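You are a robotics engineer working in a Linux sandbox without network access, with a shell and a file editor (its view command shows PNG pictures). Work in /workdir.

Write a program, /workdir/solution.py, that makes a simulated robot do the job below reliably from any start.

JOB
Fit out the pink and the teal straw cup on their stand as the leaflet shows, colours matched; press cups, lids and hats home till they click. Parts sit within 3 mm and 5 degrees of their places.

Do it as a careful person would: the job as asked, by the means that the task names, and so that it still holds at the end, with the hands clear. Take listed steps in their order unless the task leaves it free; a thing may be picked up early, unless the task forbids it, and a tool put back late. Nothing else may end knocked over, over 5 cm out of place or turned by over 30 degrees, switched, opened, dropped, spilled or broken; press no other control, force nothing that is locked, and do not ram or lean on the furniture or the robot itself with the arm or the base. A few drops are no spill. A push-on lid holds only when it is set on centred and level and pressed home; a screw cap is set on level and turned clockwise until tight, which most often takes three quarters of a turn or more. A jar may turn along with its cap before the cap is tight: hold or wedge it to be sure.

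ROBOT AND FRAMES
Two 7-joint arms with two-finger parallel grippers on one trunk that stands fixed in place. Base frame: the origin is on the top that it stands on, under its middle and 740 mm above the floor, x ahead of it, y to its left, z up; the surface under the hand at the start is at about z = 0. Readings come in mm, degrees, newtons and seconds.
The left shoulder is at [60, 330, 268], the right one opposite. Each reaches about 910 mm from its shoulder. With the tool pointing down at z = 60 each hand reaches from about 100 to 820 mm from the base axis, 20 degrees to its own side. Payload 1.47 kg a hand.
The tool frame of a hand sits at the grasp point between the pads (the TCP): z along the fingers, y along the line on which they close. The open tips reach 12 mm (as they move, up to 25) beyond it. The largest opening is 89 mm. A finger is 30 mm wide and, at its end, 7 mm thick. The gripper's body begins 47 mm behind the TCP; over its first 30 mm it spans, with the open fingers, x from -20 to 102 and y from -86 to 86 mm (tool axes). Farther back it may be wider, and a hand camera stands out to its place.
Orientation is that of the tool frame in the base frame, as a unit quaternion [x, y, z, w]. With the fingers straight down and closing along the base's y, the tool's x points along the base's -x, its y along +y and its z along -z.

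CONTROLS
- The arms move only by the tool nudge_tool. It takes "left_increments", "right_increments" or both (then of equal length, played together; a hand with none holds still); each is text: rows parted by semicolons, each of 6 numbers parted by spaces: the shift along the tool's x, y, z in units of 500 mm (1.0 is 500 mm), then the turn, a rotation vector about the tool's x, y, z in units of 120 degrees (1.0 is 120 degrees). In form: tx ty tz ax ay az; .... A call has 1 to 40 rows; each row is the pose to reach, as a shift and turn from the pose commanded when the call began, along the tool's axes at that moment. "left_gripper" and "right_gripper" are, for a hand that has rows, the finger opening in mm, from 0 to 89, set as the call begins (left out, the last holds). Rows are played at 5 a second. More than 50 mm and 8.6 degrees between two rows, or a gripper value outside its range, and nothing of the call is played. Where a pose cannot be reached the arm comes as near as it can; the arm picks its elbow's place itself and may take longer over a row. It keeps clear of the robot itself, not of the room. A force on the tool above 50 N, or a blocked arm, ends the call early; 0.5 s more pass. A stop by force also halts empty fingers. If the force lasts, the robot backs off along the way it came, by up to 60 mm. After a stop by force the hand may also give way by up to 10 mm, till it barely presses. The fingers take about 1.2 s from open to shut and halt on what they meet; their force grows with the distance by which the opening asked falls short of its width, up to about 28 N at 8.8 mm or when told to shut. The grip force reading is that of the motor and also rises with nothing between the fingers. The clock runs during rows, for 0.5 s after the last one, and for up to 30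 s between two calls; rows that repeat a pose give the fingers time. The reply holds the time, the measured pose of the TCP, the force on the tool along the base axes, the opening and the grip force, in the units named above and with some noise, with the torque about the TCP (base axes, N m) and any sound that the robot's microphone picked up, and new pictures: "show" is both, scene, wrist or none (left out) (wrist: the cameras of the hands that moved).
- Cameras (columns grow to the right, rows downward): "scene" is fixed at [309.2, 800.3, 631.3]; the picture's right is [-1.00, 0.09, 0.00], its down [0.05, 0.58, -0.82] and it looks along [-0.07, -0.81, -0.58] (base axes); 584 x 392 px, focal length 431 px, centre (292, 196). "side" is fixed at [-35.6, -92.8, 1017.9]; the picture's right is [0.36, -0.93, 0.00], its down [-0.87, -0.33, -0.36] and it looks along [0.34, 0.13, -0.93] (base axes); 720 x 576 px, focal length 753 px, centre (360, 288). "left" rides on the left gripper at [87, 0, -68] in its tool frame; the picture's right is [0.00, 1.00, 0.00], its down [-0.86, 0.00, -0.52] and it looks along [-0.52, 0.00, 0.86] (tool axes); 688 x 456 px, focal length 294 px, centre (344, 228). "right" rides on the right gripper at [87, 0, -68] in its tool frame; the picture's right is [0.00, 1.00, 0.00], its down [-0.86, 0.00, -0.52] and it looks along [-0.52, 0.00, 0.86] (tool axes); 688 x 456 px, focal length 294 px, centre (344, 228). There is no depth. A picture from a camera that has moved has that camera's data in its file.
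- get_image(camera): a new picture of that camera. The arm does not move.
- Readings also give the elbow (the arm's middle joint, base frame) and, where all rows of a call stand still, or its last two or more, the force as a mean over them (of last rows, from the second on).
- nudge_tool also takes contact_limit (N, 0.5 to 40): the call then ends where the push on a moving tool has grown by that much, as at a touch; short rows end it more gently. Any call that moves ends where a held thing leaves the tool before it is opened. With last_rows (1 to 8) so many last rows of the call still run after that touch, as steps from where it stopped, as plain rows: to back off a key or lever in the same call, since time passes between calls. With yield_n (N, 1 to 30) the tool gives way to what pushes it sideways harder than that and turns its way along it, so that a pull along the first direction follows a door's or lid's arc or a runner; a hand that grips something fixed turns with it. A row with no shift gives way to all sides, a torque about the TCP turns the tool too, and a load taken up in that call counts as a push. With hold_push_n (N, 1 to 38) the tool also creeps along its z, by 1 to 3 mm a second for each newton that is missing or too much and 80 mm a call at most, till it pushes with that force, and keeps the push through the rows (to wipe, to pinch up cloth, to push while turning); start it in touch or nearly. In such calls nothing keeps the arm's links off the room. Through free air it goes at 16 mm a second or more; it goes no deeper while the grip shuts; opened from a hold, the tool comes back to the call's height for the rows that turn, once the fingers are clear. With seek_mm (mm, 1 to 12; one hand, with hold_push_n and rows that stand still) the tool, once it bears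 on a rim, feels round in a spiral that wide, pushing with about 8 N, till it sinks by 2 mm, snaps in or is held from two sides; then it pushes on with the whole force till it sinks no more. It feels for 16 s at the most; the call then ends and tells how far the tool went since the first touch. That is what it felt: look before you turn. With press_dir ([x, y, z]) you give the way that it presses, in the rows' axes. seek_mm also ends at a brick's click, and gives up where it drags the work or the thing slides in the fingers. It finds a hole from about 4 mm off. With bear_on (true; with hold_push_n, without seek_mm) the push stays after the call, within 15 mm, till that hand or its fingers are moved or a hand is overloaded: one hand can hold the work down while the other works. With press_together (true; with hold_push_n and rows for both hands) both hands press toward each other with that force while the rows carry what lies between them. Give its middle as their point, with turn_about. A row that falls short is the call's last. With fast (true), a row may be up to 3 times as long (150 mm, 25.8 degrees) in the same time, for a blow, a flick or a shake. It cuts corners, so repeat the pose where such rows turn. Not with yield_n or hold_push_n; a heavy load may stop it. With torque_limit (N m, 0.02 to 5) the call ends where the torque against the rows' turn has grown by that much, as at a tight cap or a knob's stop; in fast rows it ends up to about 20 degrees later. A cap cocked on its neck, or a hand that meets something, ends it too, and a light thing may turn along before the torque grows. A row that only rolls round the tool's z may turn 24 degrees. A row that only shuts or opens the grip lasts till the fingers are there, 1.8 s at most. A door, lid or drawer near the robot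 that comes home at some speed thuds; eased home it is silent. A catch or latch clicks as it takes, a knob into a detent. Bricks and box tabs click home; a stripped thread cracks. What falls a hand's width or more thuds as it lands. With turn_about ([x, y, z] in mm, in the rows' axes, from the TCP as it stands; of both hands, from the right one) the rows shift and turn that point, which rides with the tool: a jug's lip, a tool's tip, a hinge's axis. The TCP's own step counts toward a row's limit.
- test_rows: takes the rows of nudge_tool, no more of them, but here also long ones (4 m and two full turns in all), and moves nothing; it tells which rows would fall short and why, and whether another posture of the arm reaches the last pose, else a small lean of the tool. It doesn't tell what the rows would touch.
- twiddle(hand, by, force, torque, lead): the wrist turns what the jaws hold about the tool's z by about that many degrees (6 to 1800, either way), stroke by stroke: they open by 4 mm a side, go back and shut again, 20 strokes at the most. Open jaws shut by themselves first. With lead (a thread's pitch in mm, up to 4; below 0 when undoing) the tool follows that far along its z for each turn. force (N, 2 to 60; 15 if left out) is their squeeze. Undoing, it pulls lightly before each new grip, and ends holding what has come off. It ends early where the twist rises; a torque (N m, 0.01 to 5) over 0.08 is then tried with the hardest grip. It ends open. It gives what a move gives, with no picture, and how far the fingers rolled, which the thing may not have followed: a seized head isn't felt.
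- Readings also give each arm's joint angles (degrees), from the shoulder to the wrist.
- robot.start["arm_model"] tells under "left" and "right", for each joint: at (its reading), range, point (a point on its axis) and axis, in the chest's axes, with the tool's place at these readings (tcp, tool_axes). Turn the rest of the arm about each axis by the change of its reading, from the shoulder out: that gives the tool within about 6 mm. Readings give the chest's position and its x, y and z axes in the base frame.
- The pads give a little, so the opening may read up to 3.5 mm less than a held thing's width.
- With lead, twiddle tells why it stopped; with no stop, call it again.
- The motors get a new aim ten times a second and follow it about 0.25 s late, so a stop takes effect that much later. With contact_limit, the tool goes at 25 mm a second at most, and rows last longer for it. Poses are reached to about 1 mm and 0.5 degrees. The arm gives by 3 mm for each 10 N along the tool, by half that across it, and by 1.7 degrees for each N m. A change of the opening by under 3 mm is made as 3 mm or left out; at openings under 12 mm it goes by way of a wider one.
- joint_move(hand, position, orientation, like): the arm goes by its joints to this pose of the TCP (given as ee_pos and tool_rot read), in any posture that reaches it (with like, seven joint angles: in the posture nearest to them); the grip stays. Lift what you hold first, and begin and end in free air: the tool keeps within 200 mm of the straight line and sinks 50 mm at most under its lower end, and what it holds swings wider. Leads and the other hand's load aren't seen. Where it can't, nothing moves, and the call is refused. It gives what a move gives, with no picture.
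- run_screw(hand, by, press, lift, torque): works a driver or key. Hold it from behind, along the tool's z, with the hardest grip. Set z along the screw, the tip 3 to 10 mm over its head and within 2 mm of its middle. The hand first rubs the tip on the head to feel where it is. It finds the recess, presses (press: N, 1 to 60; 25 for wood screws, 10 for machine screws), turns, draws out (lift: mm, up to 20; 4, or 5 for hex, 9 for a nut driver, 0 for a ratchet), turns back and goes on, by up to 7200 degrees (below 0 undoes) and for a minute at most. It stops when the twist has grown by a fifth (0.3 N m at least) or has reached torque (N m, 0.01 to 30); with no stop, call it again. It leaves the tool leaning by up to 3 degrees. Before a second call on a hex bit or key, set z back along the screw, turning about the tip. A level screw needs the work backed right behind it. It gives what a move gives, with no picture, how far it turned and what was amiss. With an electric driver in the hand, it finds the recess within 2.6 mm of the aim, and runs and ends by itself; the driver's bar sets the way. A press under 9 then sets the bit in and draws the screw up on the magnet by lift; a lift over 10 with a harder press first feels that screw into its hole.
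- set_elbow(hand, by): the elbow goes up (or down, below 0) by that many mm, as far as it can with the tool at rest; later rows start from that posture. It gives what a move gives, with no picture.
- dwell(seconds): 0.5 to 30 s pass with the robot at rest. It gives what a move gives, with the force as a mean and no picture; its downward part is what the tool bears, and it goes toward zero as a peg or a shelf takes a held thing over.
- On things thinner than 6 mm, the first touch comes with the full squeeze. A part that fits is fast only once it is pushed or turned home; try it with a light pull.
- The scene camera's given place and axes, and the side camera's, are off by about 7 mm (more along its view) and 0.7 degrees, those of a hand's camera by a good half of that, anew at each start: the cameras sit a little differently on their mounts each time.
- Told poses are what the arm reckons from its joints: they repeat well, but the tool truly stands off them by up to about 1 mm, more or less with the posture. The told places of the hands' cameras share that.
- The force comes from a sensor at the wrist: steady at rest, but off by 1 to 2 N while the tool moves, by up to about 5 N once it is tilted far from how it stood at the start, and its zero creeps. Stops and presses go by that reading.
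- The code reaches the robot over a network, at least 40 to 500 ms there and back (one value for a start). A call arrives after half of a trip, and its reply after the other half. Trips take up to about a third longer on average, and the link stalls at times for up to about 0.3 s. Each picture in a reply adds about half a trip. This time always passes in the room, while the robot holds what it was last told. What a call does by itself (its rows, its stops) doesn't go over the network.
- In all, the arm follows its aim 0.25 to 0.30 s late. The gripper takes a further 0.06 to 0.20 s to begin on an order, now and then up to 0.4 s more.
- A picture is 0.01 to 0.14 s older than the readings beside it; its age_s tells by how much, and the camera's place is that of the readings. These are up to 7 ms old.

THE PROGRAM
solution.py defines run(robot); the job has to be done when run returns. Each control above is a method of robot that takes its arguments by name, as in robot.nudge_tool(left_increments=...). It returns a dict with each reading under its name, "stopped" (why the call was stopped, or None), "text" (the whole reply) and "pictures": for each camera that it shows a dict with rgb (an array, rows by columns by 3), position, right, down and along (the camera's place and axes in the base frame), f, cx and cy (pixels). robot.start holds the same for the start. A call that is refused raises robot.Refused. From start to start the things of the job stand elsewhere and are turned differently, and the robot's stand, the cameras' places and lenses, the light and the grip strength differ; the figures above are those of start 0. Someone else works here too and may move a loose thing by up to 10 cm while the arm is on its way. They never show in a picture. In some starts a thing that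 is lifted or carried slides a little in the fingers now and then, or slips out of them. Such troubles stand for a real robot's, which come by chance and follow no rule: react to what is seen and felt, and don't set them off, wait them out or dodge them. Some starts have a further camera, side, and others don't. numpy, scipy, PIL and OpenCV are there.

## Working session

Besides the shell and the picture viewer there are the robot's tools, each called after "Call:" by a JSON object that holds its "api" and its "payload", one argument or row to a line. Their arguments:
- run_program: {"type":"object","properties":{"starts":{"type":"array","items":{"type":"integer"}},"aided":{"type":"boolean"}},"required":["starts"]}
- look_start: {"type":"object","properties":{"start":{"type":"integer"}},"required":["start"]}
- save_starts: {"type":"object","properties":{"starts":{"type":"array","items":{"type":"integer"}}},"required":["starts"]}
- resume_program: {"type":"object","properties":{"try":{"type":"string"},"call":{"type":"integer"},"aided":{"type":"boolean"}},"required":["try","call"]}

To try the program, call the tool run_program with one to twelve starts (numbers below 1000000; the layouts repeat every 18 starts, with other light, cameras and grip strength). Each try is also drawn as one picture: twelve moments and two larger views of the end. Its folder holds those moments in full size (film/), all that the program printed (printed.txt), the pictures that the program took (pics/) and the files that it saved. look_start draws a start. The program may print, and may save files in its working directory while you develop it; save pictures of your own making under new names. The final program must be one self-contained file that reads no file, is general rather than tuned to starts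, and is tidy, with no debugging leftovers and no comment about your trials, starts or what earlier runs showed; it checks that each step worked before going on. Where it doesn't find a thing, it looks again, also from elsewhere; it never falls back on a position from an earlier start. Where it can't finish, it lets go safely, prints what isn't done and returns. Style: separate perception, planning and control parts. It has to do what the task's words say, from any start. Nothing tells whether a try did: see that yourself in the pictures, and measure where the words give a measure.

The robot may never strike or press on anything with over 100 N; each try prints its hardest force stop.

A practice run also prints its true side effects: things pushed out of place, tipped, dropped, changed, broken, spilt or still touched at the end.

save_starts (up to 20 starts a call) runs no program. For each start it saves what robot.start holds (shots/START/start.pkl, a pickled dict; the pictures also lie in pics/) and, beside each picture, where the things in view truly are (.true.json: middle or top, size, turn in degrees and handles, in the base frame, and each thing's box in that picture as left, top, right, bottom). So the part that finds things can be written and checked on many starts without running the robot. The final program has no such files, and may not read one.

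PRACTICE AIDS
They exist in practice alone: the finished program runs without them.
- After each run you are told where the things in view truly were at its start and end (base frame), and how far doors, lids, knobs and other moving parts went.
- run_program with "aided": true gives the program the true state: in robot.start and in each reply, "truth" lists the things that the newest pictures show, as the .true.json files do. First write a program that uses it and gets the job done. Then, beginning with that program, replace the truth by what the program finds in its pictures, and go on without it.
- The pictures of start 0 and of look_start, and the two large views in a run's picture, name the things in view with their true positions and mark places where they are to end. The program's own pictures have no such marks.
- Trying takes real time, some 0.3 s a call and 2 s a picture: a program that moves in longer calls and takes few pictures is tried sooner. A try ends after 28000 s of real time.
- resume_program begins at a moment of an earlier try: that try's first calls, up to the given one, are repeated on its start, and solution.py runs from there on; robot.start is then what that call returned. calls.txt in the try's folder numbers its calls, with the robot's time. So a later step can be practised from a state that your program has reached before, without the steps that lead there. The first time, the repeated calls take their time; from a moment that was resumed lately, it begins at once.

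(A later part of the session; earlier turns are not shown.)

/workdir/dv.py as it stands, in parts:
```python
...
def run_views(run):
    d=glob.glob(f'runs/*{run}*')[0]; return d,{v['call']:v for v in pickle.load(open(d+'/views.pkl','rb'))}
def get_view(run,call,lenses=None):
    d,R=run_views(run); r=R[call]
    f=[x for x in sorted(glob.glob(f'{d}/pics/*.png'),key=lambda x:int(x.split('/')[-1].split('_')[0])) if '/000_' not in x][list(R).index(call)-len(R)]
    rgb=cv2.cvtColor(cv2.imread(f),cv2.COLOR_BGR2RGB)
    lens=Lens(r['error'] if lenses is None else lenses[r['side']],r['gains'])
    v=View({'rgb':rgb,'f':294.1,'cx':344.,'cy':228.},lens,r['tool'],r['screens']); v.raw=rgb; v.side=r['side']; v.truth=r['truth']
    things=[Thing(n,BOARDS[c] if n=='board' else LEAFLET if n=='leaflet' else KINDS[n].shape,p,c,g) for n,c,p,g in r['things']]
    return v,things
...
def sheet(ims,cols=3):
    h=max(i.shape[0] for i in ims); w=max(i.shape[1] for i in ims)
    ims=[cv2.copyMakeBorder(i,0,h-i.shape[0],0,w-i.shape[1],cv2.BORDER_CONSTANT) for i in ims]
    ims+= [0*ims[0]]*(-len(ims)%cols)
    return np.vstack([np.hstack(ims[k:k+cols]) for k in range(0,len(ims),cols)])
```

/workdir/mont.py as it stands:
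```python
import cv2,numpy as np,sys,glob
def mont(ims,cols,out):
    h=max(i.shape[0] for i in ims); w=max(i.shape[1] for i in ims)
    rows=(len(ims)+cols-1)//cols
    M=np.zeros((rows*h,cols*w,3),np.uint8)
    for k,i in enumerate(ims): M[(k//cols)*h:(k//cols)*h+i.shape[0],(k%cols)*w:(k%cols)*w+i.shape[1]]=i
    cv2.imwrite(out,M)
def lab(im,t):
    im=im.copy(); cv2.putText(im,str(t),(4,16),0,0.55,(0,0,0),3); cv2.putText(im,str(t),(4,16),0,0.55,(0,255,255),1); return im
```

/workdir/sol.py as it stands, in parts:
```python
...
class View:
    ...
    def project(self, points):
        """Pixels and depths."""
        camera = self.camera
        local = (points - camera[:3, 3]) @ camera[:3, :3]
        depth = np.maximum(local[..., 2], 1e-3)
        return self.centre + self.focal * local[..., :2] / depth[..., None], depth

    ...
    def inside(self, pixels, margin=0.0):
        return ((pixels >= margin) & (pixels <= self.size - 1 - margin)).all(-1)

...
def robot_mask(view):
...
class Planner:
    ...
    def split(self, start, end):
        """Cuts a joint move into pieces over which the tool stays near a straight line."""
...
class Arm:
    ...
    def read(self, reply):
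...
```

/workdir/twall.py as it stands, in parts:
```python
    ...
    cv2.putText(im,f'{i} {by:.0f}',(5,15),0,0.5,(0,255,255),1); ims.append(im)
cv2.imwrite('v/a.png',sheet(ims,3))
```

View /workdir/v/a.png

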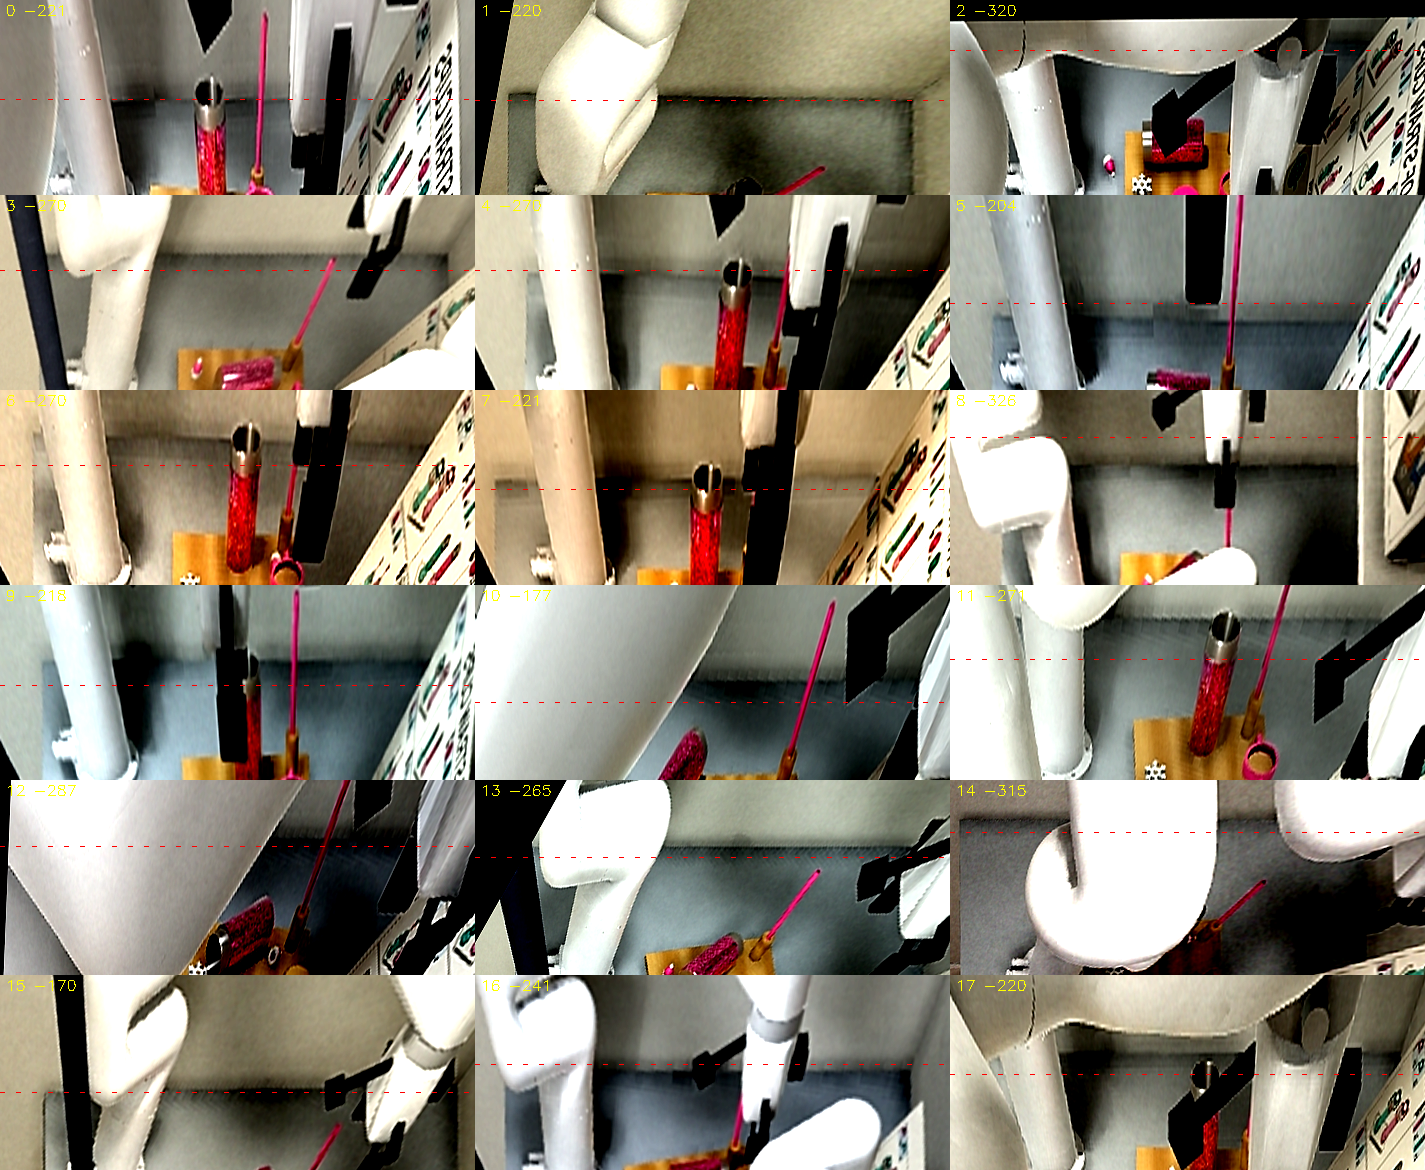

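```bash
cd /workdir; cat src/40*.py | head -150; sed -n 1,130p src/45*.py
```

```text
# =====================================================================================
# Perception: pictures, and the fitting of models to their edges
# =====================================================================================

TINT = np.array([0.58, -1.0, 0.42], np.float32)   # Above 0 on pink, below on teal, 0 on wood.
TINT_SIGNS = {PINK: 1.0, TEAL: -1.0}
LENS_SPREADS = np.r_[3.0, 3.0, 6.0, np.full(3, np.radians(0.35))]
VIEW_SPREADS = np.r_[np.full(3, 0.4), np.full(3, np.radians(0.08))]


@dataclass(eq=False)
class Lens:
    """What is known of a hand camera: its true pose in its told frame, and its colour cast."""
    error: np.ndarray = field(default_factory=lambda: np.eye(4))
    gains: np.ndarray = None


def grey_gains(rgb):
    """Gains that make the picture's pale surfaces neutral."""
    pixels = rgb[::4, ::4].reshape(-1, 3).astype(np.float32)
    pixels = pixels[(pixels.min(1) > 70) & (pixels.max(1) < 245)]
    shares = pixels / pixels.mean(1, keepdims=True)
    cast = np.ones(3, np.float32)
    for tolerance in (0.2, 0.12, 0.08):
        pale = np.abs(shares - cast).max(1) < tolerance
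        cast = np.median(shares[pale], axis=0) if pale.any() else cast
    return 1 / cast


def screened(points, eye, spheres):
    """Which points lie behind, or nearly behind, one of the spheres."""
    offsets = spheres[:, :3] - points[:, None]
    along = np.einsum('nki,ni->nk', offsets, unit(eye - points))
    nearest = np.clip(along, 0, np.linalg.norm(eye - points, axis=1)[:, None])
    aside = np.einsum('nki,nki->nk', offsets, offsets) - nearest * (2 * along - nearest)
    return (aside < (spheres[:, 3] + 2.0) ** 2).any(1)


class View:
    """A picture from a hand camera, with the pose of that hand. screens are the spheres of
    the robot that may be in the way."""

    def __init__(self, picture, lens, tool, screens):
        self.told = tool @ CAMERA_MOUNT
        self.focal, self.centre = picture['f'], np.array([picture['cx'], picture['cy']]) - 0.5
        self.lens, self.tool, self.screens = lens, tool, screens
        if lens.gains is None:
            lens.gains = grey_gains(picture['rgb'])
        self.rgb = cv2.GaussianBlur(picture['rgb'] * lens.gains, (0, 0), 0.55)
        self.size = np.array(self.rgb.shape[1::-1])

    @property
    def camera(self):
        return self.told @ self.lens.error

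    def project(self, points):
        """Pixels and depths."""
        camera = self.camera
        local = (points - camera[:3, 3]) @ camera[:3, :3]
        depth = np.maximum(local[..., 2], 1e-3)
        return self.centre + self.focal * local[..., :2] / depth[..., None], depth

    def rays(self, pixels):
        local = np.concatenate([(pixels - self.centre) / self.focal,
                                np.ones_like(pixels[..., :1])], -1)
        return unit(local @ self.camera[:3, :3].T)

    def inside(self, pixels, margin=0.0):
        return ((pixels >= margin) & (pixels <= self.size - 1 - margin)).all(-1)

    def hidden(self, points, things):
        """Which points the robot or the things hide."""
        eye = self.camera[:3, 3]
        to_eye, lengths = unit(eye - points), np.linalg.norm(eye - points, axis=1)
        hidden = screened(points, eye, self.screens)
        for thing in things:
            back = inverse(thing.pose)
            starts, ways = apply(back, points), to_eye @ back[:3, :3].T
            ways[np.abs(ways) < 1e-9] = 1e-9
            walls = (np.array([thing.shape.low, thing.shape.high])[:, None] - starts) / ways
            enter = np.maximum(walls.min(0).max(1), 0.8)
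            leave = np.minimum(walls.max(0).min(1), lengths)
            rays = np.flatnonzero((enter < leave) & ~hidden)
            travel = enter[rays]
            while len(rays):
                gap = thing.shape.distance(starts[rays] + ways[rays] * travel[:, None])
                hidden[rays[gap < -0.25]] = True
                travel = travel + np.maximum(gap, 0) + 1.2
                going = (gap >= -0.25) & (travel < leave[rays])
                rays, travel = rays[going], travel[going]
        return hidden


@dataclass
class Contour:
    """The edge points of a thing that a view shows, and what lies on their two sides."""
    view: View
    thing: Thing
    points: np.ndarray      # In the thing's frame.
    across: np.ndarray      # In the picture, toward the inner side.
    inner: np.ndarray
    outer: np.ndarray       # -1 where the background shows.
    shade: np.ndarray       # 1 where the inner side is the brighter, -1 where the darker.


def contour_of(thing, view, things, spacing=3.0):
    edges, pose = thing.shape.edges, thing.pose
    eye = apply(inverse(pose), [view.camera[:3, 3]])[0]
    facing = np.einsum('nki,ni->nk', edges.normals, unit(eye - edges.point))
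    rises = edges.normals @ pose[2, :3]
    first = np.where((facing > 0).all(1), rises.argmax(1), facing.argmax(1))
    rows = np.arange(len(first))
    inner, outer = edges.materials[rows, first], edges.materials[rows, 1 - first]
    convex = np.sum(edges.normals[:, 0] * edges.inward[:, 1], axis=1) < 1e-6
    silhouette = (facing.max(1) > 0) & (facing.min(1) <= 0) & convex
    crease = (facing.min(1) > 0.1) & ((inner != outer) | (np.ptp(rises, axis=1) > 0.55))
    pixels, depth = view.project(apply(pose, edges.point))
    chosen = np.flatnonzero((silhouette | crease) & view.inside(pixels, 5) & (depth > 20))
    ahead = view.project(apply(pose, edges.point[chosen] + 0.1 * edges.tangent[chosen]))[0]
    ahead -= pixels[chosen]
    across = unit(ahead[:, ::-1] * [1, -1])
    toward = np.where(silhouette[chosen, None], -edges.normals[chosen].sum(1),
                      edges.inward[chosen, first[chosen]])
    beside = view.project(apply(pose, edges.point[chosen] + 0.1 * unit(toward)))[0] - pixels[chosen]
    across *= np.sign(np.sum(across * beside, axis=1))[:, None]
    drawn_out = np.linalg.norm(ahead, axis=1) * depth[chosen] / view.focal > 0.025
    chosen, across = chosen[drawn_out], across[drawn_out]
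    cells = np.c_[np.floor(pixels[chosen] / spacing), np.round(across)]
    sparse = np.unique(cells, axis=0, return_index=True)[1]
    chosen, across = chosen[sparse], across[sparse]
    seen = ~view.hidden(apply(pose, edges.point[chosen]), things)
    chosen, across = chosen[seen], across[seen]
    inner, outer = (np.where(side == PAINT, thing.colour or WHITE, side) for side in (inner, outer))
    shade = np.where(crease | (rises[rows, first] > 0.5), 1.0, -1.0)
    return Contour(view, thing, edges.point[chosen], across, inner[chosen],
                   np.where(silhouette & (outer != HOLLOW), -1, outer)[chosen], shade[chosen])


def tint_sign(materials, colour):
    signs = np.select([materials == PINK, materials == TEAL], [1.0, -1.0], 0.0)
    return np.where(materials == GLITTER, TINT_SIGNS.get(colour, 0.0), signs)[:, None]


def edge_strengths(contour, colours):
    """How well each place on the search lines looks like the edge that the model has there."""
    slopes = colours[:, 4:] - colours[:, :-4]
    slopes = (slopes[:, 1:-1] + colours[:, 4:-2] - colours[:, 2:-4]) / 1.6
    outside, inside = colours[:, :-6], colours[:, 6:]
    scale = colours.mean((1, 2))[:, None] + 25

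# =====================================================================================
# Perception: finding things
# =====================================================================================

# Shares of a thing's edges that have to be found.
CLICKED_SUPPORT, LEAST_SUPPORT, FIRM_SUPPORT, GOOD_SUPPORT = 0.15, 0.28, 0.3, 0.42


def material_maps(view):
    """For each material, how surely each pixel shows it."""
    rgb = view.rgb
    light, pale = rgb.mean(2), rgb.min(2)
    tint = rgb @ TINT / (light + 15)
    neutral = ramp((rgb.max(2) - pale) / (light + 15), 0.32, 0.18)
    ground = cv2.morphologyEx(pale, cv2.MORPH_OPEN, np.ones((19, 19), np.uint8))
    return {PINK: ramp(tint, 0.12, 0.28), TEAL: ramp(tint, -0.1, -0.24),
            WHITE: neutral * ramp((pale - ground) / (ground + 20), 0.12, 0.3),
            WOOD: ramp((rgb[..., 0] - rgb[..., 2]) / (light + 15), 0.25, 0.42)
            * ramp(np.abs(tint), 0.2, 0.1),
            STEEL: neutral * ramp(light / np.median(light), 0.75, 0.55)}


def covered(view, solids, grow=2):
    """The pixels that these solids, each given with its pose, cover."""
    mask = np.zeros(view.size[::-1], np.uint8)
    for solid, pose in solids:
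        pixels, depth = view.project(apply(pose, solid.skin))
        for band in range(len(pixels) - 1):
            corners = pixels[band:band + 2][depth[band:band + 2] > 20]
            if len(corners) > 2:
                cv2.fillConvexPoly(mask, cv2.convexHull(np.round(corners).astype(np.int32)), 1)
    return cv2.dilate(mask, np.ones((2 * grow + 1,) * 2, np.uint8)) > 0


def robot_mask(view):
    mask = np.zeros(view.size[::-1], np.uint8)
    pixels, depth = view.project(view.screens[:, :3])
    radii = (view.screens[:, 3] + 2.5) * view.focal / depth
    for pixel, radius in zip(pixels[depth > 20], radii[depth > 20]):
        cv2.circle(mask, np.round(pixel).astype(int), int(radius * 1.15), 1, -1)
    return mask > 0


class Hull:
    """For cells of the room over the table, how well the views agree on a material there.
    What the known things cover in a picture counts neither for nor against."""

    CELL = np.array([2.5, 2.5, 4.0])

    def __init__(self, views, known, low=(90, -640), high=(640, 680)):
        self.views, self.known = views, known
        self.low = np.array([*low, 2.0])
        self.counts = np.ceil((np.array([*high, 176.0]) - self.low) / self.CELL).astype(int)
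        self.maps = [{material: image.astype(np.float16)
                      for material, image in material_maps(view).items()} for view in views]
        self.volumes = {}

    def volume(self, materials):
        """The agreement from 0 to 255, indexed by z, y and x."""
        if materials not in self.volumes:
            images = [self.evidence(view, maps, materials)
                      for view, maps in zip(self.views, self.maps)]
            self.volumes[materials] = np.zeros(self.counts[::-1], np.uint8)
            for level, sheet in enumerate(self.volumes[materials]):
                sums = sum(self.laid_out(*pair, level) for pair in zip(self.views, images))
                share, witnesses = sums[..., 0] / (sums[..., 1] + 1e-3), sums[..., 1]
                sheet[:] = 255 * share ** 2 * ramp(witnesses, -0.6, min(len(images), 2.5))
        return self.volumes[materials]

    def evidence(self, view, maps, materials):
        """Two layers: where a view shows one of the materials, and where it could show one."""
        solids = [(solid, thing.pose) for thing in self.known for solid in thing.shape.solids
                  if not (thing.name == 'board' or thing.name == 'stand'
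                          and solid.materials[0] == WHITE and materials != (WHITE,))]
        clear = ~(robot_mask(view) | covered(view, solids))
        shown = np.max([maps[each] for each in materials], 0)
        return np.dstack([shown * clear, clear]).astype(np.float32)

    def laid_out(self, view, image, level):
        camera = view.camera
        plane = np.array([X * self.CELL[0], Y * self.CELL[1],
                          self.low + Z * level * self.CELL[2] - camera[:3, 3]]).T
        lens = np.array([[view.focal, 0, view.centre[0]], [0, view.focal, view.centre[1]], Z])
        mapping = lens @ camera[:3, :3].T @ plane
        sheet = cv2.warpPerspective(image, mapping, self.counts[:2],
                                    flags=cv2.INTER_LINEAR | cv2.WARP_INVERSE_MAP)
        depth = mapping[2, 0] * np.arange(self.counts[0]) + mapping[2, 2]
        return sheet * (depth + mapping[2, 1] * np.arange(self.counts[1])[:, None] > 40)[..., None]

    def match(self, template, pose, stride):
        """The best places for a template that stands at this pose over the origin: scores, poses."""
        steps = np.array([1, self.counts[0], self.counts[0] * self.counts[1]])
        cells = [np.round((apply(pose, points) - Z * self.low[2]) / self.CELL).astype(int)
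                 for _, _, points in template]
        for part in cells:
            part[:, 2] = np.clip(part[:, 2], 0, self.counts[2] - 1)
        volume = self.volume(template[0][0])
        places = []
        for x, y, z in cells[0][:3]:
            rows, columns = np.nonzero(volume[z] > 25)
            places.append((columns - x) // stride * stride + (rows - y) // stride * stride * steps[1])
        places = np.unique(np.concatenate(places))
        scores = sum(weight / 255 * self.volume(materials).take(places[:, None] + part @ steps,
                                                                mode='clip').mean(1)
                     for (materials, weight, _), part in zip(template, cells))
        found = []
        spots = np.c_[places % steps[1], places // steps[1], 0 * places] * self.CELL + self.low * [1, 1, 0]
        while len(found) < 3 and len(places) and scores.max() > 0.08:
            best = scores.argmax()
            found.append((scores[best], moved(pose, spots[best])))
            scores[np.linalg.norm(spots - spots[best], axis=1) < 15] = 0
        return found


@lru_cache(maxsize=None)
def template_of(kind, tilt, colour):
    """Sets of points in and beside a thing at rest: (materials, weight, points) for each."""
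    shape, lean = kind.shape, turn(X, tilt)
    random = np.random.default_rng(0)
    near = shape.edges.point[random.integers(len(shape.edges.point), size=15000)]
    points = np.vstack([random.uniform(shape.low - 8, shape.high + 8, (15000, 3)),
                        near + random.normal(0, 3, near.shape)])
    points = points[np.sort(np.unique(np.floor(points / 1.5), axis=0, return_index=True)[1])]
    points = random.permutation(points)
    distances = shape.distance(points)
    inside, beside = points[distances < -0.3], points[(distances > 3) & (distances < 7)]
    shadow = cKDTree(apply(lean, points[distances < 0])[:, :2])
    standing = apply(lean, beside)
    beside = beside[(shadow.query(standing[:, :2])[0] > 3.5)
```

```bash
cd /workdir; cat > twall2.py <<'E'
from dv import *
import os,sys
def profile(views,ys):
    points=np.stack(np.broadcast_arrays(np.arange(120.,480,4)[:,None],ys,0.),-1); rows=[]
    for view in views:
        px,depth=view.project(points); px=px.astype(np.float32)
        seen=view.inside(px,3)&(depth>50)&(cv2.remap(robot_mask(view).astype(np.uint8),px,None,cv2.INTER_NEAREST)==0)
        col=np.log(cv2.remap(view.rgb.astype(np.float32),px,None,cv2.INTER_LINEAR)+10); col[~seen]=np.nan
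        rows.append(col[:,4:]-col[:,:-4])
    rows=np.vstack(rows)
    return np.linalg.norm(np.nanmedian(rows,0),axis=1), rows
import matplotlib; matplotlib.use('Agg')
import matplotlib.pyplot as plt
fig,ax=plt.subplots(6,3,figsize=(15,12))
for d in sorted(glob.glob('runs/02[3-9]*')+glob.glob('runs/030*')+glob.glob('runs/01[678]*')):
    if not os.path.exists(d+'/views.pkl'): continue
    run=d[5:]; lay=int(run.split('start')[1])%18
    _,R=run_views(run+'' ) 
    if _!=d: continue
    calls=[c for c in list(R)[:8]]; last=list(R.values())[min(len(R)-1,14)]
    try: V=[get_view(run,c,{r['side']:r['error'] for r in list(R.values())[:20]})[0] for c in calls]
    except Exception as e: print(run,e); continue
    ys=np.arange(-720.,-400,2); p,rows=profile(V,ys); y=ys[2:-2]
    by=[t[2][1,3] for t in last['things'] if t[0]=='board']; by=min(by) if by else -250
    ok=y<by-170; k=np.nanargmax(np.where(ok,p,0)); rest=np.nanmax(np.where(ok&(np.abs(y-y[k])>25),p,0))
    print(lay,run,round(by),y[k],round(p[k],3),round(rest,3),round(y[k]-by))
    ax.flat[lay].plot(y,p); ax.flat[lay].set_title(str(lay)); ax.flat[lay].set_ylim(0,0.5)
plt.tight_layout(); plt.savefig('v/a.png',dpi=90)
E
python3 -c "import matplotlib" && python3 twall2.py 2>&1 | grep -v -i warn | sort -n
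```

```text
Traceback (most recent call last):
  File "<string>", line 1, in <module>
    import matplotlib
ModuleNotFoundError: No module named 'matplotlib'
```

```bash
cd /workdir; python3 - <<'E'
s=open('twall2.py').read()
s=s.replace("import matplotlib; matplotlib.use('Agg')\nimport matplotlib.pyplot as plt\nfig,ax=plt.subplots(6,3,figsize=(15,12))","ims=[np.full((150,460,3),255,'u1') for _ in range(18)]")
s=s.replace("ax.flat[lay].plot(y,p); ax.flat[lay].set_title(str(lay)); ax.flat[lay].set_ylim(0,0.5)","cv2.polylines(ims[lay],[np.c_[(y+720)*1.4,145-np.nan_to_num(p)*400].astype(np.int32)],False,tuple(map(int,np.random.randint(0,200,3))),1,cv2.LINE_AA); cv2.putText(ims[lay],str(lay),(5,15),0,0.5,(0,0,0),1)")
s=s.replace("plt.tight_layout(); plt.savefig('v/a.png',dpi=90)","cv2.imwrite('v/a.png',sheet(ims,3))")
open('twall2.py','w').write(s)
E
python3 twall2.py 2>&1 | grep -v -i -E "warn|nanmedian" | sort -n
```

```text
0 016_start108 -221 -550.0 0.65 0.058 -329
0 017_start108 -250 -548.0 0.624 0.057 -298
0 018_start126 -250 -550.0 0.564 0.06 -300
0 023_start126 -221 -550.0 0.553 0.061 -329
1 016_start109 -220 -550.0 0.606 0.073 -330
1 018_start127 -220 -552.0 0.484 0.065 -332
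1 028_start181 -220 -552.0 0.464 0.069 -332
2 016_start110 -321 -650.0 0.523 0.065 -329
2 018_start128 -321 -652.0 0.551 0.065 -331
2 023_start128 -321 -652.0 0.582 0.057 -331
2 029_start200 -321 -654.0 0.517 0.066 -333
3 028_start183 -270 -600.0 0.598 0.075 -330
3 029_start201 -270 -600.0 0.655 0.063 -330
4 028_start184 -270 -600.0 0.611 0.074 -330
4 029_start202 -270 -600.0 0.615 0.06 -330
5 016_start113 382 -500.0 0.523 0.079 -882
5 018_start131 -204 -502.0 0.547 0.092 -298
5 023_start131 -204 -500.0 0.554 0.092 -296
5 029_start203 -204 -500.0 0.522 0.098 -296
6 016_start114 -270 -600.0 0.565 0.07 -330
6 028_start186 -270 -602.0 0.529 0.071 -332
6 029_start204 -270 -602.0 0.656 0.069 -332
7 016_start115 -221 -550.0 0.581 0.072 -329
7 017_start115 -250 -550.0 0.574 0.071 -300
7 018_start133 -221 -550.0 0.599 0.07 -329
7 023_start133 -221 -550.0 0.586 0.069 -329
7 029_start205 -221 -550.0 0.464 0.071 -329
8 016_start116 -326 -650.0 0.515 0.066 -324
8 018_start134 -326 -650.0 0.545 0.069 -324
8 023_start134 -326 -650.0 0.543 0.072 -324
8 029_start206 -326 -652.0 0.495 0.062 -326
9 028_start189 -219 -550.0 0.578 0.071 -331
9 029_start207 -219 -550.0 0.493 0.056 -331
10 018_start136 -178 -500.0 0.525 0.086 -322
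10 028_start190 -178 -500.0 0.688 0.076 -322
11 018_start137 -272 -602.0 0.52 0.068 -330
11 028_start191 -272 -600.0 0.545 0.063 -328
12 018_start138 -250 -602.0 0.5 0.061 -352
12 023_start138 -287 -602.0 0.5 0.063 -315
12 030_start210 -287 -600.0 0.553 0.074 -313
13 018_start139 -265 -598.0 0.574 0.063 -333
13 023_start139 -265 -600.0 0.561 0.066 -335
13 030_start211 -266 -602.0 0.514 0.071 -336
14 016_start122 -316 -650.0 0.547 0.061 -334
14 028_start194 -316 -652.0 0.458 0.058 -336
14 030_start212 -316 -650.0 0.533 0.064 -334
15 018_start141 -170 -502.0 0.53 0.089 -332
15 023_start141 -170 -502.0 0.537 0.09 -332
15 030_start213 -170 -500.0 0.651 0.076 -330
16 028_start196 -241 -552.0 0.593 0.071 -311
16 030_start214 -242 -552.0 0.499 0.07 -310
17 018_start143 -220 -550.0 0.583 0.063 -330
17 023_start143 -220 -550.0 0.583 0.067 -330
17 030_start215 -220 -550.0 0.605 0.071 -330
```

View /workdir/v/a.png

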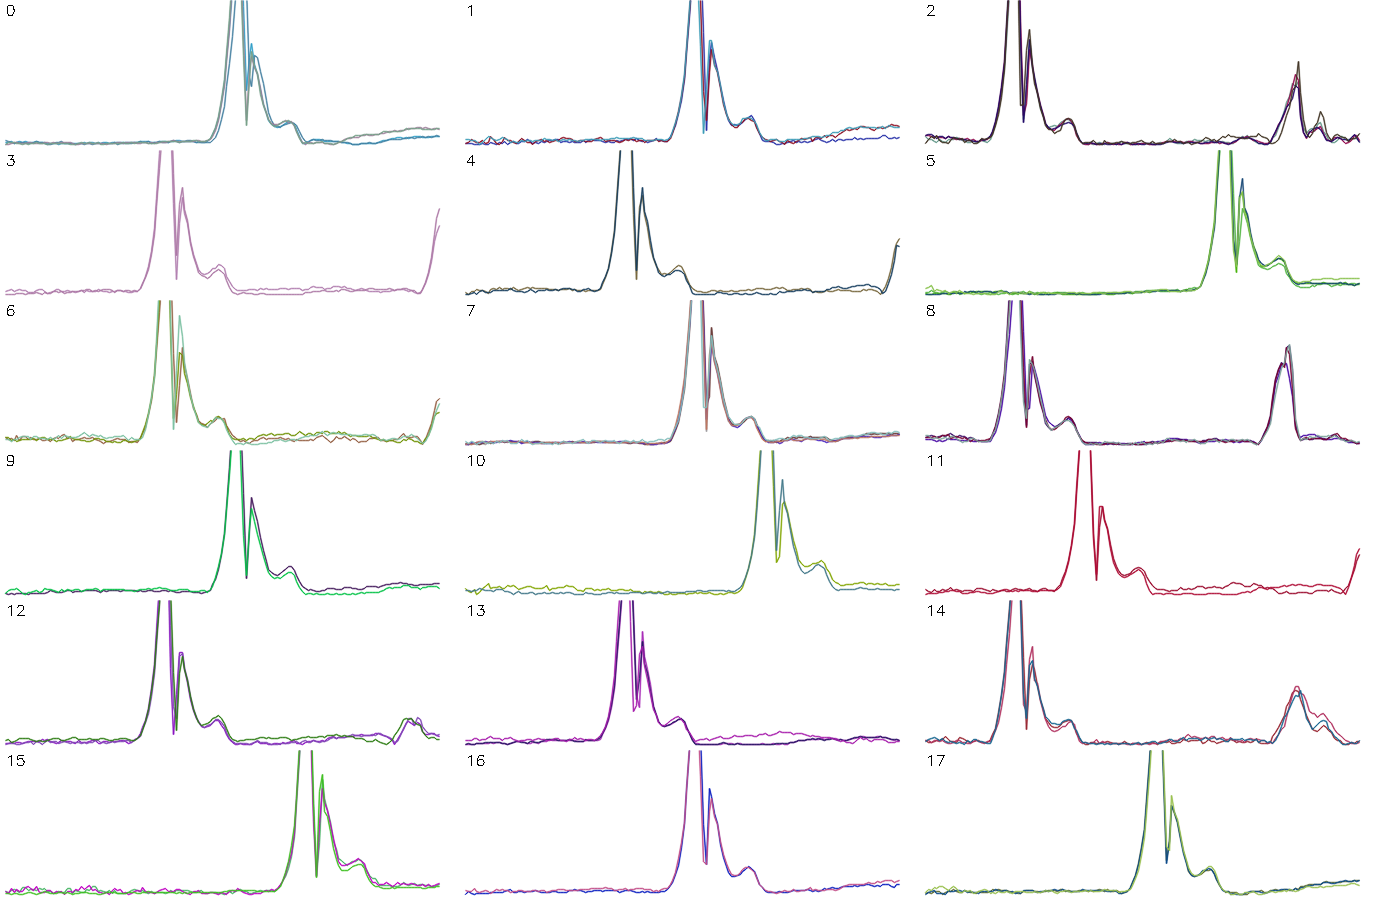

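```bash
cd /workdir; sed -n 130,361p src/45*.py; cat ed.py
```

```text
    beside = beside[(shadow.query(standing[:, :2])[0] > 3.5)
                    & (standing[:, 2] > np.median(apply(lean, inside)[:, 2]) - 3)][:60]
    made = shape.edges.materials[cKDTree(shape.edges.point).query(inside)[1], 0]
    if kind.name == 'stand':
        within = points[(distances > 3) & (np.hypot(np.abs(points[:, 0]) - SEAT_OFFSETS[TEAL], points[:, 1]) < 26)
                        & (np.abs(points[:, 2] - 21) < 4)]
        return ([((each,), 0.5, inside[made == each][:40]) for each in (PINK, TEAL)]
                + [((PINK, TEAL), -1.0, within[:40])])
    if kind.name == 'board':
        rim = inside[(np.abs(inside[:, :2]).max(1) > 108) & (inside[:, 2] < BOARD_TOP)]
        outside = random.uniform(-140, 140, (600, 3)) * [1, 1, 0] + Z * BOARD_TOP
        return [((WOOD,), 1.0, rim[:70]),
                ((WOOD,), -1.0, outside[np.abs(outside).max(1) > 128][:70])]
    if kind.name == 'charm':
        return [((WHITE,), 1.0, inside[:60]), ((WHITE,), -0.7, beside)]
    if kind.name == 'cup' and tilt == 0:
        mouth = points[(np.hypot(*points.T[:2]) < 22) & (np.abs(points[:, 2] - 112) < 4)]
        around = points[(np.abs(np.hypot(*points.T[:2]) - 30) < 2) & (points[:, 2] > 108)]
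        return [((colour,), 0.4, mouth[:30] * [0.5, 0.5, 1] - Z * random.uniform(25, 70, (30, 1))),
                ((STEEL, WHITE), 1.0, mouth[:50]), ((STEEL, WHITE), -0.7, around[:50])]
    if kind.name == 'cup':
        return [((colour,), 1.0, inside[inside[:, 2] < 95][:80] * [0.85, 0.85, 1]),
                ((colour,), -0.7, beside), ((colour,), -0.3, inside[inside[:, 2] > 100][:20])]
    if kind.name == 'hat':
        return [((colour,), 0.6, inside[(made == PAINT) & (inside[:, 2] > 8)][:40]),
                ((colour, WHITE, STEEL), 0.5, inside[:50]), ((WHITE,), 0.6, inside[made == WHITE][:40]),
                ((colour, WHITE), -1.0, beside)]
    return [((colour,), 1.0, inside[made == PAINT][:70]), ((colour,), -1.0, beside)]


def rest_poses(kind, tilt, height):
    """The poses over the origin at which a thing rests with this tilt."""
    lean = turn(X, tilt)
    points = apply(lean, kind.shape.edges.point)
    middle = (points.min(0) + points.max(0)) / 2
    period = 360 if tilt % 180 else kind.period
    step = np.clip(np.degrees(5.0 / np.abs(points - middle)[:, :2].max()), 3, 20)
    count = max(1, int(np.ceil(period / step)))
    return (turn(Z, np.arange(count) * period / count)
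            @ shift(-middle[0], -middle[1], height - points[:, 2].min()) @ lean)


def views_of(point, views, count):
    """The nearest views that show a point."""
    showing = [view for view in views if view.inside(view.project(point[None])[0], 10)[0]]
    return sorted(showing, key=lambda view: np.linalg.norm(view.camera[:3, 3] - point))[:count]


def likely_poses(kind, colour, hull, tilt, height, count):
    """The poses at one kind of rest that agree best with the hull, unlike one another."""
    template = template_of(kind, tilt, colour)
    stride = 2 if kind.name in ('board', 'cup') else 1
    matches = sorted((match for pose in rest_poses(kind, tilt, height)
                      for match in hull.match(template, pose, stride)), key=lambda match: -match[0])
    chosen, middle = [], [kind.shape.middle]
    for score, pose in matches:
        alike = sum(np.linalg.norm(apply(other, middle) - apply(pose, middle)) < 15
                    and degrees_between(other[:3, 2], pose[:3, 2]) < 30 for other in chosen)
        if alike < (3 if kind.name == 'charm' else 1) and score > 0.5 * matches[0][0]:
            chosen.append(pose)
        if len(chosen) == count:
            break
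    return chosen


def reversals(thing):
    """Motions after which a part looks much as before: end for end if it lies on its side,
    and upside down if it is a lid or a boot."""
    edges, pose = thing.shape.edges, level_y(thing.pose)
    heights = edges.point[np.isin(edges.materials, (PAINT, GLITTER)).any(1), 2]
    if not len(heights) or abs(pose[2, 2]) > 0.2 and thing.name not in ('lid', 'boot'):
        return []
    centres = [(heights.min() + heights.max()) / 2] + [LID_RIM] * (thing.name == 'lid')
    return [pose @ shift(z=centre) @ turn(X, 180) @ shift(z=-centre) @ inverse(pose)
            for centre in centres]


def candidates(kind, colour, hull, known, rests):
    """Things of a kind whose edges the pictures bear out: a list of (merit, thing)."""
    offers = []
    for tilt, height in rests:
        usual = (tilt, height) in kind.rests
        count = 9 if kind.name == 'charm' and tilt == 0 else 3 if usual else 2
        for pose in likely_poses(kind, colour, hull, tilt, height, count):
            thing = Thing(kind.name, kind.shape, pose, colour)
            views = views_of(thing.middle, hull.views, 5)
            if not views:
                continue
            lean = 1 if (kind.name, tilt) == ('straw', 0) else 5
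            found = fit_widely(belief(thing, 4, 2, lean, 10, pivot=kind.shape.middle),
                               reversals(thing), views, known)
            if found.support > (LEAST_SUPPORT if usual else FIRM_SUPPORT) and found.count > 25:
                upside_down = 0.85 if tilt == 180 else 1.0
                offers.append((upside_down * found.support * (found.count / len(views)) ** 0.3, thing))
    return offers


def recognise(wanted, hull, known, rests_of=lambda kind: kind.rests):
    """Finds things, given as (name, colour), that might be taken for one another."""
    offers = [(merit, (name, colour), thing) for name, colour in set(wanted) for merit, thing
              in candidates(KINDS[name], colour, hull, known, rests_of(KINDS[name]))]
    found, wanted = [], list(wanted)
    for _, want, thing in sorted(offers, key=lambda offer: -offer[0]):
        if want in wanted and not any(overlap(thing, other) for other in found + known):
            found.append(thing)
            wanted.remove(want)
    return found


def overlap(first, second):
    """Whether two things run too far into each other for both to be where they seem."""
    if first.name == 'cup' and second.name not in ('board', 'stand'):
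        first, second = second, first
    points = apply(inverse(second.pose) @ first.pose, first.shape.surface(4.0))
    depths = (FILLED_CUP if second.name == 'cup' else second.shape).distance(points)
    if second.name in ('board', 'stand') and first.name != second.name:
        return np.mean(depths < -3) > 0.15
    return (np.mean(depths < -3) > 0.15 or np.mean(depths < 1.5) > 0.3
            or np.linalg.norm(first.middle - second.middle) < 14)


def find_leaflet(views):
    """The leaflet is the leaning sheet whose outline has the pale side within."""
    pale = [np.where(robot_mask(view), np.nan, np.log(view.rgb.min(2) + 10)) for view in views]

    def brighter_within(poses, points, inward):
        steps = []
        for view, image in zip(views, pale):
            outside, inside = (cv2.remap(image, view.project(apply(poses, points + side * inward))[0]
                                         .astype(np.float32), None, cv2.INTER_LINEAR,
                                         borderValue=np.nan) for side in (-4.0, 3.0))
            paper = inside > np.nanmedian(image) - 0.1
            steps.append(np.clip(inside - outside, -0.1, 0.2 * paper))
        return (np.nansum(steps, 0) / (np.isfinite(steps).sum(0) + 0.5)).sum(1)

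    foot = np.linspace((0, -205, 0), (0, 205, 0), 24)
    sides = [np.linspace((10, y, 0), (290, y, 0), 16) for y in (-210, 210)]
    poses = np.array([shift(x, y) @ lean for lean in turn(Z, np.arange(-24, 25)) @ turn(Y, -LEAFLET_LEAN)
                      for x in range(390, 620, 3) for y in range(-300, 301, 100)])
    poses = poses[np.argsort(-brighter_within(poses, foot, X))[:60]]
    poses = np.vstack([poses @ shift(y=aside) for aside in range(-90, 91, 4)])
    scores = (brighter_within(poses, foot, X) + brighter_within(poses, sides[0], Y)
              + brighter_within(poses, sides[1], -Y))
    leaflet = Thing('leaflet', LEAFLET, poses[scores.argmax()])
    return leaflet if scores.max() > 2.5 else None


def calibrate_on_fingers(view):
    """Finds where a hand's camera sits from how it sees that hand's open fingers."""
    own = copy(view)
    own.screens = view.screens[:0]
    tips = Thing('fingers', OPEN_FINGER_TIPS, view.tool)
    contour = contour_of(tips, own, [tips])
    offsets = np.array(list(product(np.arange(-12, 12.1, 1.2), np.arange(-12, 12.1, 1.2),
                                    range(-15, 22, 3))))
    points = apply(view.tool, contour.points) - (offsets @ view.camera[:3, :3].T)[:, None]
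    pixels = view.project(points)[0].astype(np.float32)
    light = np.minimum(cv2.GaussianBlur(view.rgb.max(2), (0, 0), 1.5), 100)
    outside, inside = (cv2.remap(light, pixels + side * contour.across.astype(np.float32), None,
                                 cv2.INTER_LINEAR, borderMode=cv2.BORDER_REPLICATE)
                       for side in (-3, 3))
    view.lens.error = view.lens.error @ shift(*offsets[(outside - inside).mean(1).argmax()])
    held_fast = replace(belief(tips, 0.05, 0.1, 0.05, 0.05), views=[own])
    fit([held_fast], [], (), (5, 4, 3, 2, 2), [view.lens])
    return held_fast


def calibrate(things, views, finger_beliefs):
    """Fits the things and the lenses together. Stand and boards lie flat on the table."""
    beliefs = [belief(thing, 3, 1.5, 1 if thing.name == 'straw' else 4, 5) for thing in things]
    for each, thing in zip(beliefs, things):
        each.views = views_of(thing.middle, views, 8)
        if thing.name in ('stand', 'board'):
            each.pose = shift(*thing.pose[:2, 3]) @ turn(Z, heading(thing.pose))
            each.firmness = belief(thing, 5, 0.4, 0.05, 3).firmness
    fit(beliefs + finger_beliefs, views, (), (7, 5, 3.5, 2.5, 1.5, 1.5),
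        list(dict.fromkeys(view.lens for view in views)))


def seat_board(board, things):
    """Gives a board the model of its side, turned so that its straw and charm are on their holders."""
    def misfit(option):
        holders = apply(option.pose, [solid.centre for solid in option.shape.solids[2:]])
        return sum(min([60.0] + [np.linalg.norm((thing.middle - holder)[:2])
                                 for thing in things if thing.name == name])
                   for name, holder in zip(('straw', 'charm'), holders)) + abs(heading(option.pose)) / 20

    options = [Thing('board', shape, board.pose @ quarter, colour)
               for colour, shape in BOARDS.items() for quarter in turn(Z, np.arange(4) * 90)]
    return min(options, key=misfit)


def seat_straw(straw, boards):
    """A straw is hard to place from above; one that stands by a holder stands in it."""
    for board in boards:
        holder = board.pose @ shift(*board.shape.solids[2].centre[:2], BOARD_TOP)
        if np.linalg.norm(straw.middle - apply(holder, [STRAW.middle])[0]) < 20:
            straw.pose = holder


SEARCH_ROUNDS = [('board',), ('cup', 'handles', 'boot', 'lid'), ('straw', 'hat', 'charm')]


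def find_parts(wanted, views, known):
    """Looks for the wanted (name, colour) pairs, the large things first."""
    found = []
    for names in SEARCH_ROUNDS:
        in_round = [want for want in wanted if want[0] in names]
        if in_round:
            found += recognise(in_round, Hull(views, known + found), known + found)
    return found


def find_strays(wanted, views, known):
    """Looks for parts that have fallen: in any lean onto the table or the stand, or onto a lid."""
    def any_lean(_):
        return product(range(0, 181, 15), (LOOSE, STAND_TOP))

    def on_a_lid(kind):
        return [(tilt, LID_TOP) for tilt, _ in kind.rests]

    wanted = [want for want in wanted if KINDS[want[0]].mate]
    return (recognise(wanted, Hull(views, known), known, any_lean)
            or recognise(wanted, Hull(views, []), known, on_a_lid))


def find_stand(views, known):
    """Each view is tried alone, since the lenses are not yet known well enough to pair them."""
    kind = KINDS['stand']
    offers = [offer for view in views
              for offer in candidates(kind, None, Hull([view], known), known, kind.rests)]
    return max(offers, key=lambda offer: offer[0])[1] if offers else None
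def sub(f,a,b,n=1):
    f='/workdir/src/'+[x for x in __import__('os').listdir('/workdir/src') if x.startswith(f)][0]
    s=open(f).read(); assert a in s,(f,a); open(f,'w').write(s.replace(a,b) if n==0 else s.replace(a,b,n))
def between(f,a,b,new):
    f='/workdir/src/'+[x for x in __import__('os').listdir('/workdir/src') if x.startswith(f)][0]
    s=open(f).read(); i=s.index(a); j=s.index(b,i+1) if b else len(s); open(f,'w').write(s[:i]+new+s[j:])
```

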